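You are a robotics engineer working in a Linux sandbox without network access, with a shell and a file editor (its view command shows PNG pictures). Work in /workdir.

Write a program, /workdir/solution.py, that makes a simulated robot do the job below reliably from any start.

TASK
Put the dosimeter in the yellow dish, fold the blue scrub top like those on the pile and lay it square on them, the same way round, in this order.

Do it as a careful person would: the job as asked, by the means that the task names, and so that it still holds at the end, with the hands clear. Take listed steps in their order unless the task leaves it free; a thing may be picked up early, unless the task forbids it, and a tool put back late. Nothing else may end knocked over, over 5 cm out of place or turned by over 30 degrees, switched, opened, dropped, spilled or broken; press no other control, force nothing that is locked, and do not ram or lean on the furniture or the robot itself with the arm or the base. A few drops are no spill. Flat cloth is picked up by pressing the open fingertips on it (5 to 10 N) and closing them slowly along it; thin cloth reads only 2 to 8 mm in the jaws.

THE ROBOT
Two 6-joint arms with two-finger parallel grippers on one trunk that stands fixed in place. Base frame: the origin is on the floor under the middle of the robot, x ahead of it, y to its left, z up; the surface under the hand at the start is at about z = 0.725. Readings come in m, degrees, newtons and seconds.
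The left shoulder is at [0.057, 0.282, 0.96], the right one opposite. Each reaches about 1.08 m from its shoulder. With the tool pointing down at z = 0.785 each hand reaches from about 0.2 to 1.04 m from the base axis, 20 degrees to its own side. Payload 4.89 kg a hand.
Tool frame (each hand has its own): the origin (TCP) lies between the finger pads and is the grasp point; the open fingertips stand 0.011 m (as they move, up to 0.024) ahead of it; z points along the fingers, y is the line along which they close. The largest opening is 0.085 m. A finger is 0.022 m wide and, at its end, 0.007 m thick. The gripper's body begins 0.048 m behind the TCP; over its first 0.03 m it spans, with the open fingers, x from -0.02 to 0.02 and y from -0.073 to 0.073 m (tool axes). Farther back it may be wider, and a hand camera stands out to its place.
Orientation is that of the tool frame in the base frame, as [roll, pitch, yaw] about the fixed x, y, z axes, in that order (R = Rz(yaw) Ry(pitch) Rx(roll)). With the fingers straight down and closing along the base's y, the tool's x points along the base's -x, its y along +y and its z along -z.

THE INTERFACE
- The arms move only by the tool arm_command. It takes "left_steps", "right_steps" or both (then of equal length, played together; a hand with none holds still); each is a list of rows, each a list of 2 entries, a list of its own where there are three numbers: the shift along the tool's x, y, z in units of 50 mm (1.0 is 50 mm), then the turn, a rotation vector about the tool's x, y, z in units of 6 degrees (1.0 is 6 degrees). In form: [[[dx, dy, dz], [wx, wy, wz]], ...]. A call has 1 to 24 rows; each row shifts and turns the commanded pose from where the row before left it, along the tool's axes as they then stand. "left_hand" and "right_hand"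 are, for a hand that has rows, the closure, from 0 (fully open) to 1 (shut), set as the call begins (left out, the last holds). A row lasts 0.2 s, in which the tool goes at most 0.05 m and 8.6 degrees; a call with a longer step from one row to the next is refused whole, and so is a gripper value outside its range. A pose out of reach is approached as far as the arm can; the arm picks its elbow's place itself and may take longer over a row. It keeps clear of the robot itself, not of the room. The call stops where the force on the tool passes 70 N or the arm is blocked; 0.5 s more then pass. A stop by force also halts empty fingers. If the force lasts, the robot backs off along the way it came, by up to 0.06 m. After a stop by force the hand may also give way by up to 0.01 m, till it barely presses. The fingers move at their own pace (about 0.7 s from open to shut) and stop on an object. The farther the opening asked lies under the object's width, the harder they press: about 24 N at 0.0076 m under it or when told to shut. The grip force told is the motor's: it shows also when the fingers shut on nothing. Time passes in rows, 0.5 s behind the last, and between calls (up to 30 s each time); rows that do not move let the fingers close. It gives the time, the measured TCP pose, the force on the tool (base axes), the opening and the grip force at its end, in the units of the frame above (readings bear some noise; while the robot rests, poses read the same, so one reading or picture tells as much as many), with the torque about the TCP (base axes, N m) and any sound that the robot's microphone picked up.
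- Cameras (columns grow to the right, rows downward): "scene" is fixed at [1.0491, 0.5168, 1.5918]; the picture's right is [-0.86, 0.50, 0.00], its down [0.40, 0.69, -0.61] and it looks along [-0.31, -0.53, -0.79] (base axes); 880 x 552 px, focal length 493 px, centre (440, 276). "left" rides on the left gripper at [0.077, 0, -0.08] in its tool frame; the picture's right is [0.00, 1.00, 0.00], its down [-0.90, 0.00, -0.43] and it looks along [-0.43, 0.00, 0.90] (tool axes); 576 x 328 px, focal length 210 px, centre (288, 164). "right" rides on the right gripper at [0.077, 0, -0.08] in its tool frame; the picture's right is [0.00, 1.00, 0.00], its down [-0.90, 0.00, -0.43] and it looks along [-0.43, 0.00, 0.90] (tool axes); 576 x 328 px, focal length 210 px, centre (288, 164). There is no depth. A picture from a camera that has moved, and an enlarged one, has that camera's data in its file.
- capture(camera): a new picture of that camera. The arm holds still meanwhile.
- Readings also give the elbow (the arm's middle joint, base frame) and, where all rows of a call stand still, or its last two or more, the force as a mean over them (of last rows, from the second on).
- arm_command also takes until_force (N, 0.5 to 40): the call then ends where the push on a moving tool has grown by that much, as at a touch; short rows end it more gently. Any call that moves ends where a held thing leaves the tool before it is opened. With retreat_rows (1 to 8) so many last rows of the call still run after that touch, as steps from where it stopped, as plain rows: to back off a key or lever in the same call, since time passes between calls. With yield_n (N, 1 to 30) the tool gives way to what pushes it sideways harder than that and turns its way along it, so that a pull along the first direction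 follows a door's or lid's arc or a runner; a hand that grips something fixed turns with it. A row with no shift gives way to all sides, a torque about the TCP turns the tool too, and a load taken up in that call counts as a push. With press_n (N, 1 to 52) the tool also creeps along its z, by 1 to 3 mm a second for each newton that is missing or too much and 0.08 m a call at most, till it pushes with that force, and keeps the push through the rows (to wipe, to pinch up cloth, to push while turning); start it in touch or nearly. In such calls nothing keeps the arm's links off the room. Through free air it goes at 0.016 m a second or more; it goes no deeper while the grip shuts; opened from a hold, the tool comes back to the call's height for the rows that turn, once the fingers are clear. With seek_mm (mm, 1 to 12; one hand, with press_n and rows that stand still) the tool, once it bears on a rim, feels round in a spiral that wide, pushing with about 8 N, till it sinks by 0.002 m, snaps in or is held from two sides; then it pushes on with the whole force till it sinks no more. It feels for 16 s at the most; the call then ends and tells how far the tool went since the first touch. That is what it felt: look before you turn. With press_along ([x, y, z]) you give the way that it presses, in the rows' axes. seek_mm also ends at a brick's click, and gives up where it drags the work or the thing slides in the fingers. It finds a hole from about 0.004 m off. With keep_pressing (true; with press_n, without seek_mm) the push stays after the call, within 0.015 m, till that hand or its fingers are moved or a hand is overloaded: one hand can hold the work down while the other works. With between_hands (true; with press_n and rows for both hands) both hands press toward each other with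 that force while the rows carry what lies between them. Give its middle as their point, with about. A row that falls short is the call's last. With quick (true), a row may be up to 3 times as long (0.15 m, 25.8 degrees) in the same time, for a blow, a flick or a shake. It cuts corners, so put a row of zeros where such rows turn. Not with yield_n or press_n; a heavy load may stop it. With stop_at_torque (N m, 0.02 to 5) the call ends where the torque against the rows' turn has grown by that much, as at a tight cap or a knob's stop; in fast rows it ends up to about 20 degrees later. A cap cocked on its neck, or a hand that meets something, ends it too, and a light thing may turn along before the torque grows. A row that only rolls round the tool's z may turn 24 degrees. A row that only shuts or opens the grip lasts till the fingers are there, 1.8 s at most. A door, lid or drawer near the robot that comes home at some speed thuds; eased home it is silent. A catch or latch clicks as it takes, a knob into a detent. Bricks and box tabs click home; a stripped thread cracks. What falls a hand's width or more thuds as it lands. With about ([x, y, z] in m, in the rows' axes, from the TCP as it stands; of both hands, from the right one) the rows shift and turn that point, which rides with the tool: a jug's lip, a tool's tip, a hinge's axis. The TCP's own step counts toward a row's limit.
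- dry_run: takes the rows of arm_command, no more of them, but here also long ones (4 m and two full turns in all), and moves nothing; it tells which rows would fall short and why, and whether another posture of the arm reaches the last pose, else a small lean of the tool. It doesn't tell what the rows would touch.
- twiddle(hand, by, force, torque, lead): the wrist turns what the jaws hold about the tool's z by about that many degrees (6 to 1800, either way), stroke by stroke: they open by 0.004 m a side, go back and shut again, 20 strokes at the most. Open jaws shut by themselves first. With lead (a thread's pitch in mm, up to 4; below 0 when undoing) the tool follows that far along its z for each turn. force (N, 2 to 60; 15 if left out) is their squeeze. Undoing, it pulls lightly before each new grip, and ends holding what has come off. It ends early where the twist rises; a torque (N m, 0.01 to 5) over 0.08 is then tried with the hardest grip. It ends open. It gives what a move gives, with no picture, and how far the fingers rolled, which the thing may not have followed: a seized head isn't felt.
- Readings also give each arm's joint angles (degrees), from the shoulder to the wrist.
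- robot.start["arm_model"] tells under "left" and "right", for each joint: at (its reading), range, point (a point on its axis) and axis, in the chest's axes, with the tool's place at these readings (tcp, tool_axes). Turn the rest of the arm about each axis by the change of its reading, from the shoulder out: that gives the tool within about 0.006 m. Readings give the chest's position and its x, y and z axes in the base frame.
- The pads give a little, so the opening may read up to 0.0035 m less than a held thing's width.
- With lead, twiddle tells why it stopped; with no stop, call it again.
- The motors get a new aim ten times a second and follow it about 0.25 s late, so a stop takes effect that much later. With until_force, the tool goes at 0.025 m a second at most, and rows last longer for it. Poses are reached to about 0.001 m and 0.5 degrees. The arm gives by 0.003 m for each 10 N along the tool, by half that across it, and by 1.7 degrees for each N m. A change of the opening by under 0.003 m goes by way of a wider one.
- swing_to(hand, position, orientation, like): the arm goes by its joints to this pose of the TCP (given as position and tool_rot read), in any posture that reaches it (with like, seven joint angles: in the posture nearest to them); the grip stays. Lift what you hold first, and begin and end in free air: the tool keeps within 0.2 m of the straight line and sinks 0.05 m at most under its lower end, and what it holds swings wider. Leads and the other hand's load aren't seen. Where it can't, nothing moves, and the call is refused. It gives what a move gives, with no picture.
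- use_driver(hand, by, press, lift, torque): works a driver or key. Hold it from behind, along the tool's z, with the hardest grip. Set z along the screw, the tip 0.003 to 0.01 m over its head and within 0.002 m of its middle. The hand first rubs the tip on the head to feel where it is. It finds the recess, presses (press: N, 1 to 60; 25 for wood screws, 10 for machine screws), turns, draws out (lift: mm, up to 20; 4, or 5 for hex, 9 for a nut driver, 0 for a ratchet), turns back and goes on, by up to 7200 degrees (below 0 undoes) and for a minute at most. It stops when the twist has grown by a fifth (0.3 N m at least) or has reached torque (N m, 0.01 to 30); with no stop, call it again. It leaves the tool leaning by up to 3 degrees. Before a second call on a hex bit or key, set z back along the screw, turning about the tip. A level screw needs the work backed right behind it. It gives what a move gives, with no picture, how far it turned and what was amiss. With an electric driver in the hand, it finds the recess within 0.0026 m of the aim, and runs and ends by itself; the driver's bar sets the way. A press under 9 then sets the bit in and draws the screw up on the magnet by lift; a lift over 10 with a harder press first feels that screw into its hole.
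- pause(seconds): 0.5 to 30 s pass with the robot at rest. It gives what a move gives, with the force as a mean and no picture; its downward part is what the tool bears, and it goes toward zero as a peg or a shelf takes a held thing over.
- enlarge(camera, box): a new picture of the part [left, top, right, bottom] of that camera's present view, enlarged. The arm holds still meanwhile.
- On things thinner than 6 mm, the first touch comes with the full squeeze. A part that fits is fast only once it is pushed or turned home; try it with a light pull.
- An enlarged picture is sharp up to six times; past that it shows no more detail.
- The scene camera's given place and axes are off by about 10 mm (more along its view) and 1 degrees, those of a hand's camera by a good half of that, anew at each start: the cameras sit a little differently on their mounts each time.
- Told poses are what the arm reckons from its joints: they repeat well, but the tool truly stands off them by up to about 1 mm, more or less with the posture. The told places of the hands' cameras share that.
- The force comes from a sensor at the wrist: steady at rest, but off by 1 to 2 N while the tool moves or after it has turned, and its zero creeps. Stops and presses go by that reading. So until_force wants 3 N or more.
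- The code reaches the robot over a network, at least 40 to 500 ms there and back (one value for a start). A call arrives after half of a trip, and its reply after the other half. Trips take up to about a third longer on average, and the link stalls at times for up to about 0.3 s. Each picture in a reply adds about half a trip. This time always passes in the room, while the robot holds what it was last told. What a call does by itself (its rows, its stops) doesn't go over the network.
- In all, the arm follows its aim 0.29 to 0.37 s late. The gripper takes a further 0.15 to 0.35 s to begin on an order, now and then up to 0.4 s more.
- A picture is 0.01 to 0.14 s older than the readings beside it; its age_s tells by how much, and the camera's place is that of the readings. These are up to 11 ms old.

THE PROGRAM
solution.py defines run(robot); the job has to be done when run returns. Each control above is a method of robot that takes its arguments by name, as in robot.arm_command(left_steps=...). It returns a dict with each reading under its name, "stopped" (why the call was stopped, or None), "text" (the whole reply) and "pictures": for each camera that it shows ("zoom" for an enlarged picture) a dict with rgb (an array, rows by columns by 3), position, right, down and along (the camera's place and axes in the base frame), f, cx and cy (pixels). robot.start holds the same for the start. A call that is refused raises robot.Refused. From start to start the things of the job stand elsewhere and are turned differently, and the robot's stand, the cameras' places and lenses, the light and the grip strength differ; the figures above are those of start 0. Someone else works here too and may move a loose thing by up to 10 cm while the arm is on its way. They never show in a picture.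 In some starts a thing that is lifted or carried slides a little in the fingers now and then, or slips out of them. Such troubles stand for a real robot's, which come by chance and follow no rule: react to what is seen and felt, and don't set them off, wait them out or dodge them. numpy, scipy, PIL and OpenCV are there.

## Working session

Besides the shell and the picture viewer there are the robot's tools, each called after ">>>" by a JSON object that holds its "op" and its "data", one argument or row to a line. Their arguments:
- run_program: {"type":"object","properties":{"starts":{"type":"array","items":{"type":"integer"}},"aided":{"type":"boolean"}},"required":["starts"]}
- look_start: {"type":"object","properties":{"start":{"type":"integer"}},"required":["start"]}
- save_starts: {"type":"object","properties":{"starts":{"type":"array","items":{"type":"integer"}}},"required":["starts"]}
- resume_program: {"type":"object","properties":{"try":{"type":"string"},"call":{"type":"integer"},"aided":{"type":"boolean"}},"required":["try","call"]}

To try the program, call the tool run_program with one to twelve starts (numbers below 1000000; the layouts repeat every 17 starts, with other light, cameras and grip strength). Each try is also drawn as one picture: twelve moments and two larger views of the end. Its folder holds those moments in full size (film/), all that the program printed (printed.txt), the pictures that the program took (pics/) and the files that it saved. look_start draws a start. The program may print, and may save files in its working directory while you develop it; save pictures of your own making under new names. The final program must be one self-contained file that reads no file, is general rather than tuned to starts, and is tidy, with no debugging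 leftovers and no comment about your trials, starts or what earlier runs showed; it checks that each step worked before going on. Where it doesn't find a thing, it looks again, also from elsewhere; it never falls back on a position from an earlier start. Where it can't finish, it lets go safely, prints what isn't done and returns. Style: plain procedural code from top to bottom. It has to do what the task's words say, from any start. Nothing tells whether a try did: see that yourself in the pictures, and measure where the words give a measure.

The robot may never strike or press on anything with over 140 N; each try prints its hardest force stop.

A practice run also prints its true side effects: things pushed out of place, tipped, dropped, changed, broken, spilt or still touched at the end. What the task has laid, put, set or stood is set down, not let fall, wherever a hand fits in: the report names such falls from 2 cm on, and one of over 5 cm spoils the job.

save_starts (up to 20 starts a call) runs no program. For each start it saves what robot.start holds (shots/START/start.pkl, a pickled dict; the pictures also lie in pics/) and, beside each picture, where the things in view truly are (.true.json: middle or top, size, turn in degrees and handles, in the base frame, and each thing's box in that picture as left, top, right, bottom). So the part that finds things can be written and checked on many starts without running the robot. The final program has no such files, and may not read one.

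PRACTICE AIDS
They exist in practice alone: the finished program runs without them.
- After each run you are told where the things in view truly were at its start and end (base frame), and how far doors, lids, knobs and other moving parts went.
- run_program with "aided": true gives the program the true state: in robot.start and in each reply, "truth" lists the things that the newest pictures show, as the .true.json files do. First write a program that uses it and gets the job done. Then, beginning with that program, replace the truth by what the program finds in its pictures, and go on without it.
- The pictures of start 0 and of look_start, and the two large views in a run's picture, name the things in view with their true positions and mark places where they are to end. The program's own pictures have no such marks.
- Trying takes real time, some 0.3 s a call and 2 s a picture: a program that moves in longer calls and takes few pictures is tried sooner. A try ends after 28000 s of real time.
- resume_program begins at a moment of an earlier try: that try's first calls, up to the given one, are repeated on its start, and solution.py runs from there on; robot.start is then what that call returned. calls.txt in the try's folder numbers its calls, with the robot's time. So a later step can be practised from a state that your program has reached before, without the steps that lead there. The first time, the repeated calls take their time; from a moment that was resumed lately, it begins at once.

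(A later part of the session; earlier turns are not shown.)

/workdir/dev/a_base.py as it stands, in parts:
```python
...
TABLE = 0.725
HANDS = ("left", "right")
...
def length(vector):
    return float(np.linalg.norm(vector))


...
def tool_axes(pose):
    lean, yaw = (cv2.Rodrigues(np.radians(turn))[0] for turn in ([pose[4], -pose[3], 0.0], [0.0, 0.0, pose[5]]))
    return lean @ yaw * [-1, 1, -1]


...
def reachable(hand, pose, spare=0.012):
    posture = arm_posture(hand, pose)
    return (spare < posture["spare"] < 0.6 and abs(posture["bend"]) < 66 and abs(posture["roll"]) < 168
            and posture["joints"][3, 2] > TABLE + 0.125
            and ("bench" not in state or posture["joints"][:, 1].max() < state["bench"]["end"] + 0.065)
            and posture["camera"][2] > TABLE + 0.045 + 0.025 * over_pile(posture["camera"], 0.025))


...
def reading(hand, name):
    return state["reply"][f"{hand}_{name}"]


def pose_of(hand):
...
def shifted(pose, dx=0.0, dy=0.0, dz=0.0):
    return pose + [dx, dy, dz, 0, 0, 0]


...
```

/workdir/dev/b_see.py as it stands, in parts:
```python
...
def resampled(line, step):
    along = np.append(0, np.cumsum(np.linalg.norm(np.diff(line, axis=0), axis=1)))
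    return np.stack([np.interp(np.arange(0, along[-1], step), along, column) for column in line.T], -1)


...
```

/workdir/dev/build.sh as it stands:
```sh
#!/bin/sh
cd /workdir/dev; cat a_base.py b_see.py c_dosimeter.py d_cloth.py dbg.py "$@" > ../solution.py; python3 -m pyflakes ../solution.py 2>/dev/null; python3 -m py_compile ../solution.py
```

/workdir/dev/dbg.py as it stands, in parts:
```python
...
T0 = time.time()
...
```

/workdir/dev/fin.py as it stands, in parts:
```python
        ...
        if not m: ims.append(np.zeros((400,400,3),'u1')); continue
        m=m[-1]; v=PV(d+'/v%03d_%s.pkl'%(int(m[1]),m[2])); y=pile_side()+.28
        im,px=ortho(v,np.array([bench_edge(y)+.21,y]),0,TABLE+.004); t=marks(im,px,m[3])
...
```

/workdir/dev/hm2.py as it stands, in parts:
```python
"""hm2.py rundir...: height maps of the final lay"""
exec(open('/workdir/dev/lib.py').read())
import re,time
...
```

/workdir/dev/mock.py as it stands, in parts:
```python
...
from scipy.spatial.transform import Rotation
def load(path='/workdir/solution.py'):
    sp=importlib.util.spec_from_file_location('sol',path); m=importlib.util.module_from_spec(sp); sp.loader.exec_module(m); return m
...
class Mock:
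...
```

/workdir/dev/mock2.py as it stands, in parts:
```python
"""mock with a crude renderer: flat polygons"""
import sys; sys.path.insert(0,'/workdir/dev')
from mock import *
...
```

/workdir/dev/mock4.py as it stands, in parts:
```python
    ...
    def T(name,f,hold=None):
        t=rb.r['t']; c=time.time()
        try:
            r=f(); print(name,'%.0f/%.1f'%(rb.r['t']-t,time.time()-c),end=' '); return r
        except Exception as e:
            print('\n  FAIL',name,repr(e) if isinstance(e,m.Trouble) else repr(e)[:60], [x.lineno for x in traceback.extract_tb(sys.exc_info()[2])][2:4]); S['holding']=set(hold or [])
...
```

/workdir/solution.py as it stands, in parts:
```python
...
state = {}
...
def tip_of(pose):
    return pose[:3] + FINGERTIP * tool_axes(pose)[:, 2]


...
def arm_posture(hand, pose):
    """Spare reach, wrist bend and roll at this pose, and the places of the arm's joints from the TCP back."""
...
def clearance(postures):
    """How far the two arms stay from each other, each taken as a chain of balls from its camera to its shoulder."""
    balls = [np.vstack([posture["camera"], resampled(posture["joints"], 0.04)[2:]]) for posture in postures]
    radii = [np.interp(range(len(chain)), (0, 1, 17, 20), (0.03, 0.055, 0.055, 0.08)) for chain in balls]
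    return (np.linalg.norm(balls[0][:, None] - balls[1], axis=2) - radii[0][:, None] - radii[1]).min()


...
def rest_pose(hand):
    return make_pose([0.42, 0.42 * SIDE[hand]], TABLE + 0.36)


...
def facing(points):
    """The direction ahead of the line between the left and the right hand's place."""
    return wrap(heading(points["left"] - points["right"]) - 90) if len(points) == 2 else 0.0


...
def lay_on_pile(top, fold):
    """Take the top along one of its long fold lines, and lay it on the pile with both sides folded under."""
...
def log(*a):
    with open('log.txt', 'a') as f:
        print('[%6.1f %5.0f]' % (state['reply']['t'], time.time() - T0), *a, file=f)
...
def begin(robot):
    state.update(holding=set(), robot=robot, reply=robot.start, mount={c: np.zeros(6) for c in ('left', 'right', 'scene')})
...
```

View /workdir/pics/s.png

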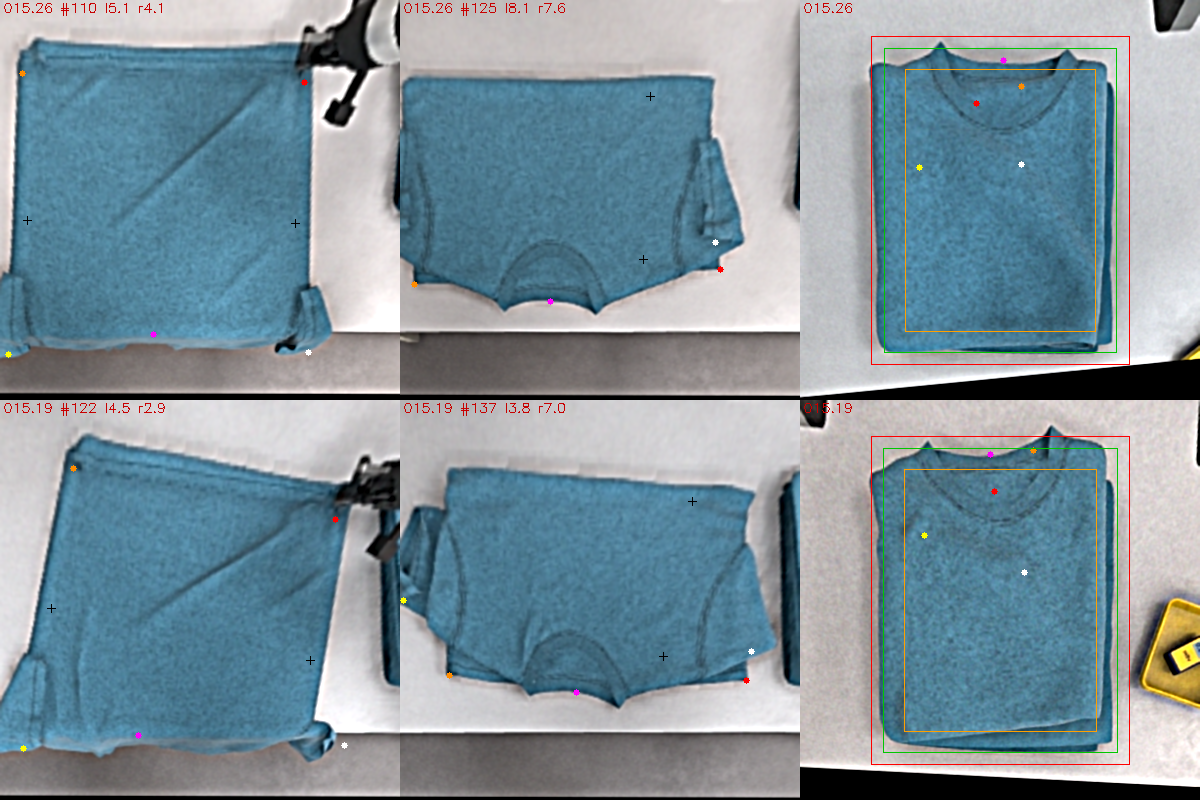

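```bash
cd /workdir; for s in 24 30; do grep -A400 ">> push_pile" runs/015_start$s/log.txt | grep -E "call|find_pile \{'or|TROUBLE" | head -16 | cut -c1-200; done; grep -B12 -A1 TROUBLE runs/015_start28/log.txt | cut -c1-330; tail -30 runs/015_start24/calls.txt | head -12 | cut -c1-200
```

```text
[ 284.7  1977] call121 18r 5.6s r [0.796, -0.643, 0.783, 2, 22, -96] F[-5.6, -1.8, -4.0] g0.0605  
[ 287.2  1979] call122 5r 2.5s r [0.796, -0.636, 0.749, 2, 22, -96] F[-0.2, 0.2, 0.1] g0.0605 {'until_force': 4} 
[ 290.8  1987] call123 13r 3.6s r [0.81, -0.508, 0.749, 2, 22, -95] F[-0.4, -1.9, 1.4] g0.0605  
[ 293.6  1991] call124 8r 2.8s r [0.781, -0.538, 0.869, 2, 22, -96] F[0.2, 0.2, -0.2] g0.0605  
[ 296.1  1993] call125 8r 2.5s l [0.421, 0.421, 1.085, 0, 0, 0] F[-0.2, 0.1, 0.1] g0.0851 r [0.774, -0.354, 1.163, -4, 0, 0] F[2.5, 0.4, 1.8] g0.0851 {'quick': True} 
[ 296.1  1995] << find_pile {'origin': array([ 1.007, -0.363]), 'heading': -3.128, 'width': 0.278, 'length': 0.363}
[ 299.7  1998] call127 5r 3.6s r [0.419, -0.417, 1.086, 0, 0, -1] F[2.6, 0.7, 1.9] g0.0851 l [0.581, 0.214, 1.264, 9, 0, 0] F[-0.7, -0.4, 0.6] g0.0851 {'quick': True} 
[ 305.4  2005] call130 11r 5.7s l [0.905, 0.092, 0.878, 12, 3, -165] F[-1.4, -3.0, -1.5] g0.0605 r [0.642, 0.048, 0.874, 0, 0, 0] F[2.5, 0.7, 1.8] g0.0605 {'quick': True} 
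[ 307.7  2017] call131 6r 2.3s l [0.934, 0.081, 0.749, 12, 3, -165] F[-2.2, -2.7, 2.1] g0.0608 r [0.666, 0.068, 0.748, 0, 0, 0] F[1.2, -0.6, 9.0] g0.0608  
[ 310.2  2054] call132 2r 2.5s l [0.934, 0.081, 0.753, 12, 3, -165] F[-0.3, -2.2, 6.6] g0.0301 r [0.666, 0.068, 0.753, 1, 0, 0] F[3.5, 0.8, 7.9] g0.0304 {'press_n': 7} 
[ 316.4  2156] call133 2r 6.2s l [0.934, 0.08, 0.754, 12, 3, -165] F[-1.9, -2.9, 7.2] g0.0072 r [0.666, 0.068, 0.754, 0, 0, 0] F[4.0, 0.8, 7.0] g0.0068 {'press_n': 7} 
[ 320.9  2210] call134 24r 4.5s l [0.926, 0.205, 1.278, 39, -10, -165] F[-2.4, -1.6, -2.5] g0.0068 r [0.66, 0.181, 1.287, 21, 21, -21] F[4.2, 1.3, 0.0] g0.0068  
[ 326.0  2263] call135 20r 5.1s l [0.575, 0.145, 1.087, 25, -19, -47] F[-0.9, 0.3, 0.0] g0.0065 r [0.702, -0.041, 1.191, 42, -1, 91] F[4.8, 1.4, 2.8] g0.0068  
[ 326.0  2263] TROUBLE the cloth could not be carried: the left hand fell short
[ 332.7  2332] call137 21r 6.7s r [0.42, -0.42, 1.085, 0, 0, 0] F[3.1, 0.5, 2.3] g0.0605  
[ 338.6  2392] call138 24r 5.9s l [0.824, 0.23, 1.084, 0, 0, -47] F[-0.8, -0.4, -0.8] g0.0065  
[ 231.2  1937] call121 18r 4.5s r [0.809, -0.668, 0.784, 1, 22, -93] F[1.7, -2.9, -5.9] g0.0605  
[ 233.3  1939] call122 5r 2.1s r [0.808, -0.66, 0.749, 1, 22, -94] F[0.0, -0.2, 0.4] g0.0605 {'until_force': 4} 
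[ 237.5  1948] call123 17r 4.2s r [0.818, -0.495, 0.75, 1, 22, -93] F[0.3, -1.9, 1.0] g0.0605  
[ 239.8  1952] call124 8r 2.3s r [0.791, -0.526, 0.869, 1, 22, -93] F[0.0, 0.2, -0.4] g0.0605  
[ 242.1  1955] call125 8r 2.3s l [0.421, 0.421, 1.085, 0, 0, 0] F[-0.1, 0.2, -0.3] g0.0851 r [0.778, -0.343, 1.164, -4, 0, 0] F[-0.8, 1.5, 3.0] g0.0851 {'quick': True} 
[ 242.1  1956] << find_pile {'origin': array([ 1.01 , -0.344]), 'heading': -0.762, 'width': 0.278, 'length': 0.364}
[ 244.0  1958] call127 5r 1.9s r [0.419, -0.418, 1.085, 0, 1, 0] F[-0.2, 2.4, 3.9] g0.0851 l [0.578, 0.22, 1.265, 9, 0, 0] F[-0.2, 0.0, -0.9] g0.0851 {'quick': True} 
[ 248.7  1964] call130 11r 4.7s l [0.904, 0.092, 0.878, 6, 1, -166] F[1.2, -1.9, -2.4] g0.0599 r [0.657, 0.069, 0.871, 0, 0, -1] F[-0.7, 1.0, 3.6] g0.0605 {'quick': True} 
[ 250.6  1974] call131 6r 1.9s l [0.932, 0.082, 0.749, 6, 1, -166] F[1.1, -1.9, 3.0] g0.0605 r [0.68, 0.09, 0.748, 0, 0, 0] F[-1.8, 1.1, 9.9] g0.0608  
[ 253.0  2004] call132 2r 2.4s l [0.932, 0.082, 0.753, 6, 1, -166] F[1.8, -2.8, 7.7] g0.0301 r [0.681, 0.09, 0.753, 0, 0, 0] F[0.3, 2.7, 7.8] g0.0288 {'press_n': 7} 
[ 255.5  2049] call133 2r 2.5s l [0.931, 0.082, 0.754, 6, 1, -166] F[-0.8, -0.8, 6.3] g0.0065 r [0.681, 0.09, 0.755, 0, 0, 0] F[0.0, 1.3, 7.6] g0.0076 {'press_n': 7} 
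[ 259.6  2113] call134 24r 4.1s l [0.922, 0.205, 1.288, 34, -8, -166] F[-1.9, -0.9, -3.9] g0.0059 r [0.676, 0.202, 1.282, 24, 25, -21] F[2.8, -0.1, -0.4] g0.0068  
[ 265.2  2186] call135 24r 5.6s l [0.551, 0.122, 1.136, 21, -17, -36] F[1.8, -2.6, -2.3] g0.0056 r [0.724, -0.026, 1.174, 39, 9, 104] F[-1.5, 3.3, 6.5] g0.0068  
[ 265.2  2186] TROUBLE the cloth could not be carried: the left hand fell short
[ 271.0  2244] call137 22r 5.8s r [0.42, -0.42, 1.087, 0, 0, 0] F[-0.2, 1.8, 4.1] g0.0599  
[ 276.8  2306] call138 24r 5.8s l [0.822, 0.235, 1.084, 0, 0, -36] F[0.6, -0.8, -1.3] g0.0056  
[ 344.2  3120] << pinch None
[ 348.0  3151] call167 9r 3.8s r [0.929, -0.005, 0.895, 27, 13, -11] F[0.1, 0.1, 0.2] g0.0350  
[ 348.0  3151] >> pinch {'right': [array([0.703, 0.111]), 165.969]}
[ 350.4  3171] call168 8r 2.4s r [0.68, 0.092, 0.876, 0, 0, 76] F[0.1, -2.1, -3.9] g0.0350 {'quick': True} 
[ 352.3  3187] call169 6r 1.9s r [0.704, 0.112, 0.75, 0, 0, 76] F[-1.6, -3.0, 4.5] g0.0353  
[ 358.3  3238] call170 2r 6.0s r [0.704, 0.113, 0.751, 0, 0, 76] F[-0.3, -1.9, 6.3] g0.0080 {'press_n': 7} 
[ 358.3  3238] << pinch None
[ 358.3  3238] << spread_from_hem None
[ 358.3  3238] >> fold_in_two
[ 358.3  3238] >> hang_before_bench 0.44
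[ 359.7  3253] call171 10r 1.4s l [0.804, 0.507, 0.842, -1, 0, 76] F[-2.6, 4.8, -5.8] g0.0027 r [0.707, 0.111, 0.841, -1, 0, 76] F[4.1, -1.7, -10.0] g0.0000 {'quick': True} STOP stopped in row 4 (right hand): the held thing left the tool; the commanded pose is now the measured one
[ 359.7  3253]    TEXT t: 359.7 | left_position: [0.804, 0.5067, 0.8419] | left_tool_rot: [179.0, -0.5, -103.7] | left_force: [-2.6, 4.8, -5.8] | left_ft_torque: [-0.47, -0.49, 0.02] | left_finger_gap: 0.0027 | left_gripper_force: 25.9 | left_joint angles: [-16.9, 42.8, 0.0, 74.7, 116.8, 90.1, 59.4] | left_elbow: [0.338, 0.4969,
[ 359.7  3253] TROUBLE the right hand has no hold on the cloth
[ 359.7  3253] peek trouble
128 300.1 s capture
129 300.8 s enlarge
130 305.4 s arm_command
131 307.7 s arm_command
132 310.2 s arm_command
133 316.4 s arm_command
134 320.9 s arm_command
135 326.0 s arm_command
136 326.4 s capture
137 332.7 s arm_command
138 338.6 s arm_command
139 341.2 s arm_command
```

View /workdir/runs/015_start30/film.png

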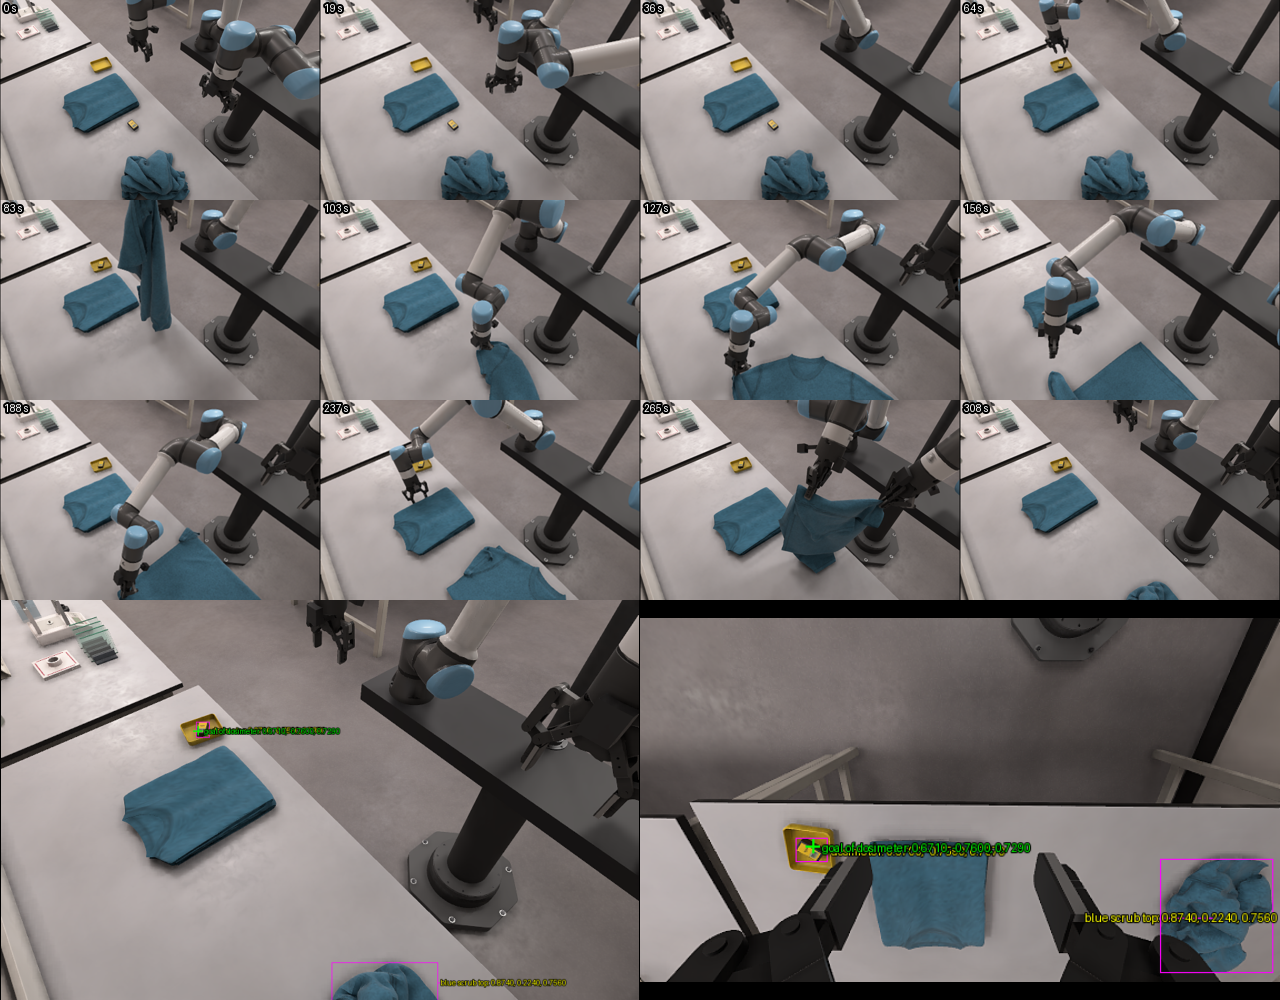

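```bash
cd /workdir; cat > dev/turn.py <<'EOF'
"""turn.py rundirs: planned poses of the lay's turn, from each run's own solution.py"""
import sys,re,pickle,glob,os; sys.path.insert(0,'/workdir/dev'); dirs=[os.path.abspath(d) for d in sys.argv[2:]]; own=sys.argv[1]; sys.argv=sys.argv[:1]
from mock import *
from numpy import array
os.chdir('/tmp/mk'); np.set_printoptions(precision=2,suppress=True,linewidth=200)
for d in dirs:
    txt=open(d+'/log.txt').read()
    if '>> lay_on_pile' not in txt: continue
    m=load(d+'/solution.py' if own[0]=='o' else '/workdir/solution.py'); rb=Mock(m,0); m.begin(rb); np.set_printoptions(precision=2)
    i=txt.index('>> lay_on_pile'); n=re.findall(r'pic(\d+) (\w+)',txt[:i])[-1]
    st=pickle.load(open(d+'/v%03d_%s.pkl'%(int(n[0]),n[1]),'rb'))['state']; m.state.update(st); m.state['holding']=set()
    if 'bench' not in st: m.state['bench']=dict(slope=st['edge'][0],x0=st['edge'][1],end=1.)
    top,fold=[eval(x) for x in re.findall(r'\{.*?\}',txt[i:].split('\n')[0])]
    m.move({h:m.rest_pose(h) for h in m.HANDS}); W=[]; mv=m.move
    def move(w,*a,**k):
        if len(m.state['holding'])==2: W.append(w)
        return mv(w,*a,**k)
    m.move=move; m.peek=lambda *a:None; m.lay_on_pile(top,fold)
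    calls=re.findall(r'call\d+ (\d+r [\d.]+s)',txt[i:])[4:7]
    print(d[-11:],'FAILED' if 'fell short' in txt[i:] or 'STOP' in txt[i:] else 'ok',calls)
    for L,R in zip(W[0]['left'],W[0]['right']):
        P=[m.arm_posture('left',L),m.arm_posture('right',R)]; f=m.facing({'left':m.tip_of(L),'right':m.tip_of(R)})
        seg=[[np.linspace(p['joints'][k],p['joints'][k+1],12) for k in range(6)]+[p['camera'][None]] for p in P]
        names='tool link off fore elb upper cam'.split()
        D=sorted((np.linalg.norm(a[:,None]-b,axis=2).min(),names[k]+'-'+names[l]) for k,a in enumerate(seg[0]) for l,b in enumerate(seg[1]))
        if own[1:]=='v' or -40<f<70: print('  f%4.0f'%f,L,R,'clr %.3f'%m.clearance(P),' '.join('%s %.3f'%(n,x) for x,n in D[:3]))
EOF
python3 dev/turn.py o runs/015_start24 runs/015_start30 runs/015_start26 runs/014_start26 runs/015_start19 runs/014_start38 2>&1 | cut -c1-220
```

```text
015_start24 FAILED ['24r 4.5s', '20r 5.1s', '21r 6.7s']
  f -37 [   0.88    0.2     1.3    28.98   -7.77 -115.4 ] [ 0.71 -0.02  1.3  15.37  9.36 21.68] clr 0.171 tool-tool 0.270 link-tool 0.284 off-tool 0.284
  f -12 [  0.82   0.17   1.3   22.85  -7.35 -90.56] [ 0.77 -0.1   1.31 21.84  9.95 46.52] clr 0.191 tool-tool 0.279 link-tool 0.338 tool-link 0.347
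  f  12 [  0.77   0.12   1.31  16.59  -6.98 -65.72] [ 0.82 -0.15  1.31 28.29  9.98 71.37] clr 0.188 tool-tool 0.278 tool-link 0.336 link-tool 0.341
  f  37 [  0.72   0.05   1.31  15.64  -8.92 -40.88] [ 0.87 -0.18  1.31 34.52 10.23 96.21] clr 0.170 tool-tool 0.269 tool-link 0.290 tool-off 0.292
  f  62 [  0.68  -0.05   1.32  19.11 -14.51 -16.04] [  0.91  -0.19   1.31  40.5   11.11 121.05] clr 0.105 tool-link 0.209 tool-off 0.209 tool-tool 0.237
015_start30 FAILED ['24r 4.1s', '24r 5.6s', '22r 5.8s']
  f -40 [   0.88    0.2     1.3    28.98   -7.76 -113.98] [ 0.72 -0.    1.3  20.22 12.93 23.65] clr 0.159 tool-tool 0.251 link-tool 0.270 off-tool 0.270
  f -14 [  0.83   0.17   1.3   22.86  -7.31 -88.15] [ 0.77 -0.08  1.31 21.59 10.49 49.47] clr 0.173 tool-tool 0.259 link-tool 0.319 off-tool 0.330
  f  12 [  0.77   0.12   1.31  16.62  -6.92 -62.33] [ 0.82 -0.13  1.31 28.03 10.68 75.3 ] clr 0.170 tool-tool 0.259 tool-link 0.321 link-tool 0.325
  f  38 [  0.72   0.05   1.31  15.68  -8.84 -36.5 ] [  0.87  -0.16   1.31  34.26  11.05 101.12] clr 0.153 tool-tool 0.250 tool-link 0.279 tool-off 0.282
  f  63 [  0.68  -0.05   1.32  19.21 -14.39 -10.68] [  0.9   -0.17   1.31  40.24  12.03 126.95] clr 0.094 tool-link 0.199 tool-off 0.199 tool-tool 0.221
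015_start26 ok ['24r 7.6s', '24r 6.2s', '2r 1.7s']
  f -16 [  0.87   0.19   1.3   28.9   -8.03 -89.06] [ 0.8  -0.07  1.31 27.04 13.   47.98] clr 0.187 tool-tool 0.270 link-tool 0.333 off-tool 0.339
  f   9 [  0.83   0.15   1.31  28.32  -9.91 -63.73] [ 0.87 -0.12  1.31 33.68 12.7  73.31] clr 0.190 tool-tool 0.271 tool-link 0.350 link-tool 0.356
  f  34 [  0.79   0.08   1.31  21.78 -10.07 -38.4 ] [ 0.93 -0.14  1.31 45.72 14.61 98.64] clr 0.170 tool-tool 0.261 tool-link 0.303 tool-off 0.310
  f  60 [  0.76  -0.     1.32  25.66 -15.55 -13.07] [  0.98  -0.15   1.31  51.77  15.34 123.97] clr 0.116 tool-link 0.215 tool-off 0.215 tool-tool 0.221
014_start26 ok ['24r 7.3s', '24r 6.0s', '2r 1.4s']
  f -16 [  0.87   0.15   1.3   34.15 -11.41 -89.02] [ 0.8  -0.1   1.3  22.04  9.49 47.7 ] clr 0.173 tool-tool 0.258 link-tool 0.324 tool-link 0.335
  f   9 [  0.83   0.09   1.3   27.6  -11.75 -63.78] [ 0.87 -0.16  1.3  28.58  9.13 72.94] clr 0.177 tool-tool 0.260 tool-link 0.332 link-tool 0.341
  f  34 [  0.79   0.02   1.31  26.2  -14.61 -38.55] [ 0.92 -0.2   1.3  40.72 10.31 98.17] clr 0.163 tool-tool 0.250 tool-link 0.288 tool-off 0.289
  f  60 [  0.76  -0.08   1.31  29.21 -21.04 -13.31] [  0.97  -0.22   1.3   46.88  10.3  123.41] clr 0.100 tool-link 0.199 tool-off 0.199 tool-tool 0.214
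015_start19 ok ['24r 6.4s', '24r 5.6s', '5r 2.2s']
  f -18 [  0.82   0.34   1.3   17.91  -1.78 -86.9 ] [ 0.74  0.09  1.31 28.72 21.71 55.05] clr 0.185 tool-tool 0.261 link-tool 0.309 off-tool 0.309
  f  10 [  0.76   0.31   1.31  11.86  -1.82 -59.22] [ 0.8   0.06  1.31 30.22 19.56 82.73] clr 0.175 tool-tool 0.259 link-tool 0.332 off-tool 0.339
  f  38 [  0.7    0.25   1.31   5.81  -1.51 -31.53] [  0.84   0.04   1.31  41.29  24.47 110.42] clr 0.153 tool-tool 0.252 tool-link 0.304 link-tool 0.315
  f  66 [ 0.66  0.17  1.32  0.    0.   -3.85] [  0.88   0.06   1.31  46.64  27.22 138.1 ] clr 0.097 tool-tool 0.206 tool-link 0.217 tool-off 0.233
014_start38 ok ['24r 6.3s', '24r 6.5s', '6r 1.9s']
  f -18 [  0.81   0.31   1.3   17.81  -2.59 -90.09] [ 0.73  0.06  1.3  24.34 17.53 51.59] clr 0.177 tool-tool 0.258 link-tool 0.303 off-tool 0.303
  f   8 [  0.75   0.27   1.3   11.72  -2.59 -63.56] [ 0.78  0.01  1.3  25.76 15.37 78.12] clr 0.169 tool-tool 0.257 link-tool 0.322 tool-link 0.328
  f  35 [  0.7    0.2    1.31   5.66  -1.98 -37.03] [  0.83  -0.02   1.3   31.87  16.74 104.65] clr 0.148 tool-tool 0.251 tool-link 0.287 link-tool 0.292
  f  61 [  0.65   0.11   1.31   5.3   -2.81 -10.5 ] [  0.86  -0.02   1.3   37.61  18.69 131.19] clr 0.109 tool-tool 0.219 tool-link 0.221 tool-off 0.226
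```

```bash
cd /workdir; python3 dev/turn.py ov runs/015_start24 runs/015_start30 runs/015_start26 runs/014_start26 runs/015_start19 runs/014_start38 2>&1 | awk '/start/{print;next} {c=$0; sub(/.*clr /,"",c); if (c+0<0.075) print}' | cut -c1-200; ls runs/015_start30/pics | head; ls runs/015_start30/pics | wc -l
```

```text
015_start24 FAILED ['24r 4.5s', '20r 5.1s', '21r 6.7s']
  f -87 [   0.94    0.13    0.87    5.7    -1.87 -165.09] [ 0.67  0.12  0.87  0.    0.   -4.38] clr 0.051 link-link 0.153 link-tool 0.153 off-link 0.153
  f -87 [   0.93    0.17    0.96   11.53   -3.32 -165.09] [ 0.67  0.15  0.96  0.    0.   -8.68] clr 0.029 link-tool 0.129 off-tool 0.129 link-link 0.131
  f -87 [   0.93    0.2     1.05   11.65   -2.89 -165.09] [  0.66   0.19   1.05   4.24   4.25 -12.97] clr 0.047 link-tool 0.148 off-tool 0.148 link-link 0.153
  f -87 [   0.93    0.2     1.17   23.29   -5.78 -165.09] [  0.66   0.18   1.17  12.71  12.75 -17.26] clr 0.050 link-tool 0.148 off-tool 0.148 link-link 0.177
  f -87 [   0.92    0.21    1.29   40.76  -10.12 -165.09] [  0.66   0.18   1.29  21.18  21.25 -21.56] clr 0.028 link-tool 0.123 off-tool 0.123 link-cam 0.159
  f  87 [  0.66  -0.16   1.32  21.68 -20.73   8.8 ] [  0.93  -0.18   1.32  40.51  11.1  145.89] clr 0.032 tool-link 0.127 tool-off 0.127 cam-link 0.174
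015_start30 FAILED ['24r 4.1s', '24r 5.6s', '22r 5.8s']
  f -92 [   0.93    0.13    0.87    5.7    -1.87 -165.63] [ 0.68  0.14  0.87  0.    0.   -4.84] clr 0.027 link-link 0.130 link-tool 0.130 off-link 0.130
  f -92 [   0.93    0.17    0.96    5.76   -1.66 -165.63] [ 0.68  0.17  0.96  4.33  4.15 -9.05] clr 0.048 link-tool 0.150 off-tool 0.150 link-link 0.152
  f -92 [   0.93    0.2     1.05   11.65   -2.89 -165.63] [  0.68   0.21   1.05   8.42   8.55 -13.26] clr 0.043 link-tool 0.144 off-tool 0.144 link-link 0.152
  f -92 [   0.92    0.21    1.17   23.29   -5.79 -165.63] [  0.67   0.2    1.17  16.84  17.1  -17.47] clr 0.040 link-tool 0.138 off-tool 0.138 link-link 0.172
  f -92 [   0.92    0.21    1.29   34.94   -8.68 -165.63] [  0.67   0.2    1.29  25.26  25.65 -21.68] clr 0.029 link-tool 0.126 off-tool 0.126 link-cam 0.167
  f  89 [  0.67  -0.15   1.32  26.22 -24.67  15.15] [  0.91  -0.17   1.32  40.25  11.99 152.77] clr 0.028 tool-link 0.124 tool-off 0.124 cam-link 0.162
015_start26 ok ['24r 7.6s', '24r 6.2s', '2r 1.7s']
  f -92 [   0.94    0.13    0.87    5.7    -1.87 -165.04] [ 0.67  0.14  0.87  0.    0.   -4.34] clr 0.036 link-link 0.140 link-tool 0.140 off-link 0.140
  f -92 [   0.93    0.17    0.96   11.53   -3.33 -165.04] [ 0.67  0.18  0.96  4.3   4.18 -8.64] clr 0.033 link-tool 0.135 off-tool 0.135 link-link 0.140
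  f -92 [   0.93    0.2     1.05   11.65   -2.9  -165.04] [  0.67   0.21   1.05   8.36   8.6  -12.95] clr 0.050 link-tool 0.152 off-tool 0.152 link-link 0.160
  f -92 [   0.93    0.2     1.17   23.29   -5.79 -165.04] [  0.67   0.21   1.17  16.73  17.21 -17.25] clr 0.044 link-tool 0.144 off-tool 0.144 link-link 0.177
  f -92 [   0.92    0.21    1.29   40.76  -10.14 -165.04] [  0.66   0.2    1.29  29.28  30.12 -21.55] clr 0.025 link-tool 0.118 off-tool 0.118 link-cam 0.160
  f  85 [  0.75  -0.1    1.32  33.51 -25.32  12.25] [  1.01  -0.14   1.31  63.3   18.68 149.29] clr 0.041 tool-link 0.105 tool-off 0.105 tool-tool 0.141
014_start26 ok ['24r 7.3s', '24r 6.0s', '2r 1.4s']
  f -92 [   0.94    0.13    0.87    5.7    -1.88 -164.72] [ 0.69  0.14  0.87  0.    0.   -4.07] clr 0.026 link-link 0.129 link-tool 0.129 off-link 0.129
  f -92 [   0.94    0.17    0.96    6.67   -9.97 -164.72] [ 0.69  0.17  0.96  0.    0.   -8.42] clr 0.031 link-tool 0.131 off-tool 0.131 link-link 0.133
  f -92 [   0.94    0.2     1.05   17.46   -4.38 -164.72] [  0.68   0.2    1.05  12.76  12.69 -12.77] clr 0.041 link-tool 0.141 off-tool 0.141 link-link 0.159
  f -92 [   0.93    0.2     1.17   23.28   -5.84 -164.72] [  0.68   0.2    1.17  17.02  16.92 -17.12] clr 0.039 link-tool 0.138 off-tool 0.138 link-link 0.171
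  f -92 [   0.93    0.2     1.29   40.74  -10.23 -164.72] [  0.68   0.19   1.29  34.04  33.84 -21.47] clr 0.033 link-tool 0.123 off-tool 0.123 link-cam 0.163
  f  85 [  0.75  -0.19   1.31  40.41 -35.82  11.92] [  0.99  -0.23   1.31  52.89  10.91 148.64] clr 0.028 tool-link 0.101 tool-off 0.101 cam-link 0.151
015_start19 ok ['24r 6.4s', '24r 5.6s', '5r 2.2s']
  f-101 [   0.93    0.24    0.87    0.      0.   -169.95] [ 0.68  0.28  0.87  7.93  9.   -8.5 ] clr 0.028 fore-link 0.146 fore-tool 0.146 elb-link 0.152
  f-101 [   0.92    0.27    0.96   10.37    6.04 -169.95] [  0.67   0.31   0.96  15.43  18.38 -12.04] clr 0.042 fore-tool 0.153 fore-link 0.157 link-tool 0.165
  f-101 [   0.92    0.31    1.05   11.9    -1.57 -139.95] [  0.67   0.34   1.05  18.76  23.41 -15.59] clr 0.039 elb-link 0.166 elb-off 0.166 upper-link 0.166
  f-101 [   0.92    0.31    1.17   17.85   -2.35 -139.95] [  0.67   0.34   1.17  26.26  32.78 -19.13] clr 0.041 fore-cam 0.146 elb-link 0.167 elb-off 0.167
  f  93 [ 0.64  0.08  1.32 10.34 -6.09 23.83] [  0.88   0.08   1.32  51.27  31.16 165.78] clr 0.025 tool-link 0.129 tool-off 0.129 tool-tool 0.142
014_start38 ok ['24r 6.3s', '24r 6.5s', '6r 1.9s']
  f -98 [   0.92    0.25    0.87    0.      0.   -169.68] [ 0.67  0.28  0.87  7.91  9.03 -8.27] clr 0.031 fore-link 0.154 fore-tool 0.154 elb-link 0.156
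  f -98 [   0.92    0.28    0.96   15.42    9.28 -169.68] [  0.67   0.31   0.96  15.38  18.43 -11.86] clr 0.034 link-tool 0.141 off-tool 0.141 fore-tool 0.148
  f -98 [   0.92    0.32    1.05   11.92   -1.4  -139.68] [  0.67   0.35   1.05  18.7   23.46 -15.44] clr 0.040 elb-link 0.169 elb-off 0.169 upper-link 0.169
  f -98 [   0.92    0.32    1.17   17.88   -2.09 -139.68] [  0.67   0.34   1.17  26.17  32.85 -19.03] clr 0.043 fore-cam 0.153 elb-link 0.170 elb-off 0.170
  f  88 [ 0.63  0.    1.31  9.68 -7.09 16.04] [  0.87  -0.02   1.31  37.57  18.78 157.72] clr 0.027 tool-link 0.132 tool-off 0.132 cam-link 0.156
000_left.json
000_left.png
000_right.json
000_right.png
000_scene.json
000_scene.png
002_right.json
002_right.png
004_right.json
004_right.png
116
```

```bash
cd /workdir/dev; cat > x1.py <<'EOF'

def run(robot):
    begin(robot)
    L=[[0.93,0.2,1.05,11.65,-2.89,-165],[0.93,0.2,1.17,23.29,-5.78,-165],[0.923,0.207,1.29,40.76,-10.12,-165],[0.9,0.21,1.3,33,-8,-140],[0.88,0.2,1.3,29,-7.8,-115]]
    R=[[0.66,0.19,1.05,4.24,4.25,-13],[0.66,0.183,1.17,12.7,12.75,-17.3],[0.66,0.181,1.29,21.2,21.25,-21.6],[0.67,0.07,1.3,15,10,0],[0.71,-0.02,1.3,15.4,9.4,21.7]]
    L,R=np.array(L),np.array(R)
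    move({'left':L[0],'right':rest_pose('right')}); move({'right':R[0]})
    real=robot.arm_command
    class P:
        Refused=robot.Refused
        def arm_command(s,**k):
            r=robot.dry_run(left_steps=k['left_steps'],right_steps=k['right_steps']); print('DRY',list(r),r['text'][:900])
            r=real(**k); print('REAL',r['stopped'],[l for l in r['text'].split('\n') if not l.startswith(('left_','right_','chest'))]); return r
    state['robot']=P()
    print(move({'left':L[1:],'right':R[1:]})); print(pose_of('left'),pose_of('right'))
    print(move({'left':L[-1],'right':R[-1]})); print(pose_of('left'),pose_of('right'))
EOF
sh build.sh x1.py
```

```text
(no output)
```

>>> {"op": "run_program", "data": {
  "starts": [24],
  "aided": true
}}

```text
start 24: the program ran to its end; ended at 15 s after 6 calls; force stops 0; side effects: none; picture: runs/016_start24/film.png
truly, at the start (base frame, m): dosimeter middle [0.713, -0.181, 0.733], turned -144.0 degrees; dosimeter dish top [0.761, -0.737, 0.729], turned -102.0 degrees; blue scrub top middle [0.86, 0.034, 0.764], its own corners (two of the hem, then the upper outer ends) [[0.731, 0.061, 0.727], [0.812, 0.047, 0.727], [0.856, -0.035, 0.726], [0.765, 0.144, 0.726]], the middle of its top edge [0.981, 0.04, 0.727], 14% lying open; folded blue scrub top middle [0.822, -0.468, 0.754], turned -95.0 degrees; folded blue scrub top middle [0.827, -0.471, 0.734], turned -98.0 degrees
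truly, at the end (base frame, m): dosimeter middle [0.713, -0.181, 0.733], turned -144.0 degrees; dosimeter dish top [0.761, -0.737, 0.729], turned -102.0 degrees; blue scrub top middle [0.86, 0.034, 0.764], its own corners (two of the hem, then the upper outer ends) [[0.731, 0.061, 0.727], [0.812, 0.047, 0.727], [0.856, -0.035, 0.726], [0.765, 0.144, 0.726]], the middle of its top edge [0.981, 0.04, 0.727], 14% lying open
DRY ['stopped', 'text', 'right hand would fall short', 'truth', 'pictures'] right hand would fall short: row 6 (row 6: the arm would meet the other arm; short by 0.033 m and 3.0 degrees; another posture of the arm reaches the last pose)
REAL None ['t: 11.9', 'right hand out of reach, approached as far as the arm can: row 6 (row 6: the arm would meet the other arm; short by 0.033 m and 3.0 degrees)', "left joints allow a turn about the tool's z of: [10.0, -330.0]", "right joints allow a turn about the tool's z of: [60.0, -230.0]"]
the left hand fell short
[   0.923    0.208    1.29    40.551  -10.349 -164.818] [  0.66    0.181   1.258  19.019  18.783 -20.739]
DRY ['stopped', 'text', 'every row is in reach', 'truth', 'pictures'] every row is in reach
REAL None ['t: 14.9', "left joints allow a turn about the tool's z of: [60.0, -280.0]", "right joints allow a turn about the tool's z of: [170.0, -170.0]"]
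None
[   0.881    0.199    1.3     29.219   -7.67  -115.084] [ 0.71  -0.02   1.3   15.347  9.835 21.951]
```

```bash
cd /workdir/dev; sh build.sh; sed -e 's/^    mv=m.move/    bp=m.best_poses\n    def bp2(c):\n        r=bp(c)\n        if len(r)==2 and m.clearance([m.arm_posture(h,r[h]) for h in m.HANDS])<.06: print(np.round([r["left"],r["right"]],3).tolist(),file=open("\/tmp\/pairs.txt","a"))\n        return r\n    m.best_poses=bp2\n&/' mock4.py > /tmp/mock5.py; rm -f /tmp/pairs.txt; (python3 /tmp/mock5.py 0 2 3 4 5 7 8 >/dev/null & python3 /tmp/mock5.py 9 10 11 12 13 14 16 > /dev/null; wait); wc -l /tmp/pairs.txt
(echo; echo "PAIRS=["; shuf /tmp/pairs.txt | sed 's/$/,/'; echo "]"; cat <<'EOF'
import re
def rows_of(poses):
    F=[tool_axes(p) for p in poses]
    return [[(F[k].T@(poses[k+1][:3]-poses[k][:3])/.05).tolist(),(Rotation.from_matrix(F[k].T@F[k+1]).as_rotvec(degrees=True)/6).tolist()] for k in range(len(poses)-1)]
def run(robot):
    begin(robot); rng=np.random.default_rng(int(abs(reading('left','position')[0])*1e4)); out=[]
    move({h:rest_pose(h) for h in HANDS}); home=[pose_of(h) for h in HANDS]
    while time.time()-T0<240:
        P=np.array(PAIRS[rng.integers(len(PAIRS))])+rng.normal(size=(2,6))*[.012,.012,.012,5,5,15]
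        P[:,2]=np.maximum(P[:,2],TABLE+.03)
        Q=[arm_posture(h,p) for h,p in zip(HANDS,P)]
        B=[np.vstack([q['camera'],resampled(q['joints'],.04)[2:]]) for q in Q]
        D=B[0][:,None]-B[1]; i,j=np.unravel_index(np.linalg.norm(D,axis=2).argmin(),D.shape[:2]); u=D[i,j]/length(D[i,j])
        s=np.linspace(.09,-.03,19)-clearance(Q)
        W=[[shifted(p,*(sg*u*d/2)) for d in s] for p,sg in zip(P,(1,-1))]
        if not all(reachable(h,w[k],.005) for h,w in zip(HANDS,W) for k in (0,-1)): continue
        first=0 if P[0,0]>P[1,0] else 1
        lead=[[hm,(hm+w[0])/2,w[0],w[0]] if k==first else [hm,hm,hm,shifted((hm+w[0])/2,-.05)] for k,(hm,w) in enumerate(zip(home,W))]
        try: t=robot.dry_run(**{h+'_steps':rows_of(a+w) for h,a,w in zip(HANDS,lead,W)})['text']
        except robot.Refused as e: t='REF '+str(e)
        out.append((np.array(W),t))
    pickle.dump(out,open('dry.pkl','wb')); print(len(out))
EOF
) > x2.py; sh build.sh x2.py
```

```text
213 /tmp/pairs.txt
```

>>> {"op": "run_program", "data": {
  "starts": [0,1,2,3],
  "aided": true
}}

```text
start 0: the program ran to its end; ended at 120 s after 464 calls; force stops 0; side effects: none; picture: runs/017_start0/film.png
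truly, at the start (base frame, m): dosimeter middle [0.78, 0.084, 0.733], turned -70.0 degrees; dosimeter dish top [0.823, -0.502, 0.729], turned -117.0 degrees; blue scrub top middle [0.915, 0.372, 0.764], its own corners (two of the hem, then the upper outer ends) [[0.805, 0.446, 0.727], [0.875, 0.402, 0.727], [0.886, 0.309, 0.726], [0.868, 0.509, 0.726]], the middle of its top edge [1.03, 0.333, 0.727], 14% lying open; folded blue scrub top middle [0.847, -0.222, 0.754], turned -86.0 degrees; folded blue scrub top middle [0.851, -0.215, 0.734], turned -88.0 degrees; yellow dish middle [0.823, -0.502, 0.736], turned -117.0 degrees
truly, at the end (base frame, m): dosimeter middle [0.78, 0.084, 0.733], turned -70.0 degrees; dosimeter dish top [0.823, -0.502, 0.729], turned -117.0 degrees; blue scrub top middle [0.915, 0.372, 0.764], its own corners (two of the hem, then the upper outer ends) [[0.805, 0.446, 0.727], [0.875, 0.402, 0.727], [0.886, 0.309, 0.726], [0.868, 0.509, 0.726]], the middle of its top edge [1.03, 0.333, 0.727], 14% lying open
463

start 1: the program ran to its end; ended at 161 s after 387 calls; force stops 0; side effects: none; picture: runs/017_start1/film.png
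truly, at the start (base frame, m): dosimeter middle [0.769, 0.104, 0.733], turned 138.0 degrees; dosimeter dish top [0.819, -0.467, 0.729], turned -87.0 degrees; blue scrub top middle [0.869, 0.298, 0.764], its own corners (two of the hem, then the upper outer ends) [[0.744, 0.341, 0.727], [0.823, 0.317, 0.727], [0.856, 0.23, 0.726], [0.788, 0.419, 0.726]], the middle of its top edge [0.99, 0.289, 0.727], 14% lying open; folded blue scrub top middle [0.854, -0.203, 0.754], turned -88.0 degrees; folded blue scrub top middle [0.86, -0.198, 0.734], turned -91.0 degrees
truly, at the end (base frame, m): dosimeter middle [0.769, 0.104, 0.733], turned 138.0 degrees; dosimeter dish top [0.819, -0.467, 0.729], turned -87.0 degrees; blue scrub top middle [0.869, 0.298, 0.764], its own corners (two of the hem, then the upper outer ends) [[0.744, 0.341, 0.727], [0.823, 0.317, 0.727], [0.856, 0.23, 0.726], [0.788, 0.419, 0.726]], the middle of its top edge [0.99, 0.289, 0.727], 14% lying open
386

start 2: the program ran to its end; ended at 169 s after 374 calls; force stops 0; side effects: none; picture: runs/017_start2/film.png
truly, at the start (base frame, m): dosimeter middle [0.772, 0.157, 0.733], turned -120.0 degrees; dosimeter dish top [0.765, -0.341, 0.729], turned -106.0 degrees; blue scrub top middle [0.78, 0.382, 0.764], its own corners (two of the hem, then the upper outer ends) [[0.681, 0.47, 0.727], [0.745, 0.417, 0.727], [0.742, 0.324, 0.726], [0.752, 0.524, 0.726]], the middle of its top edge [0.888, 0.327, 0.727], 14% lying open; folded blue scrub top middle [0.815, -0.097, 0.754], turned -87.0 degrees; folded blue scrub top middle [0.819, -0.09, 0.734], turned -89.0 degrees
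truly, at the end (base frame, m): dosimeter middle [0.772, 0.157, 0.733], turned -120.0 degrees; dosimeter dish top [0.765, -0.341, 0.729], turned -106.0 degrees; blue scrub top middle [0.78, 0.382, 0.764], its own corners (two of the hem, then the upper outer ends) [[0.681, 0.47, 0.727], [0.745, 0.417, 0.727], [0.742, 0.324, 0.726], [0.752, 0.524, 0.726]], the middle of its top edge [0.888, 0.327, 0.727], 14% lying open
373

start 3: the program ran to its end; ended at 87 s after 522 calls; force stops 0; side effects: none; picture: runs/017_start3/film.png
truly, at the start (base frame, m): dosimeter middle [0.783, -0.059, 0.733], turned 4.0 degrees; dosimeter dish top [0.789, -0.549, 0.729], turned -114.0 degrees; blue scrub top middle [0.799, 0.213, 0.764], its own corners (two of the hem, then the upper outer ends) [[0.705, 0.307, 0.727], [0.765, 0.251, 0.727], [0.757, 0.158, 0.726], [0.78, 0.357, 0.726]], the middle of its top edge [0.903, 0.152, 0.727], 14% lying open; folded blue scrub top middle [0.82, -0.289, 0.754], turned -92.0 degrees; folded blue scrub top middle [0.825, -0.288, 0.734], turned -94.0 degrees
truly, at the end (base frame, m): dosimeter middle [0.783, -0.059, 0.733], turned 4.0 degrees; dosimeter dish top [0.789, -0.549, 0.729], turned -114.0 degrees; blue scrub top middle [0.799, 0.213, 0.764], its own corners (two of the hem, then the upper outer ends) [[0.705, 0.307, 0.727], [0.765, 0.251, 0.727], [0.757, 0.158, 0.726], [0.78, 0.357, 0.726]], the middle of its top edge [0.903, 0.152, 0.727], 14% lying open
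521
```

```bash
cd /workdir; cat > /tmp/t.py <<'EOF'
exec(open('/workdir/dev/lib.py').read())
import re,collections
O=sum([pickle.load(open(f,'rb')) for f in glob.glob('runs/017_*/dry.pkl')],[])
print(collections.Counter(re.sub(r'[\d.]+','N',t)[:150] for w,t in O).most_common(14))
for w,t in O[:6]: print(t[:400])
EOF
python3 /tmp/t.py
```

```text
[('every row is in reach', 1575), ('left hand would fall short: row N (row N: the arm would meet the other arm; short by N m and N degrees; another posture of the arm reaches the last po', 103), ('right hand would fall short: row N (row N: the arm would meet the other arm; short by N m and N degrees; another posture of the arm reaches the last p', 65)]
every row is in reach
every row is in reach
every row is in reach
every row is in reach
every row is in reach
every row is in reach
```

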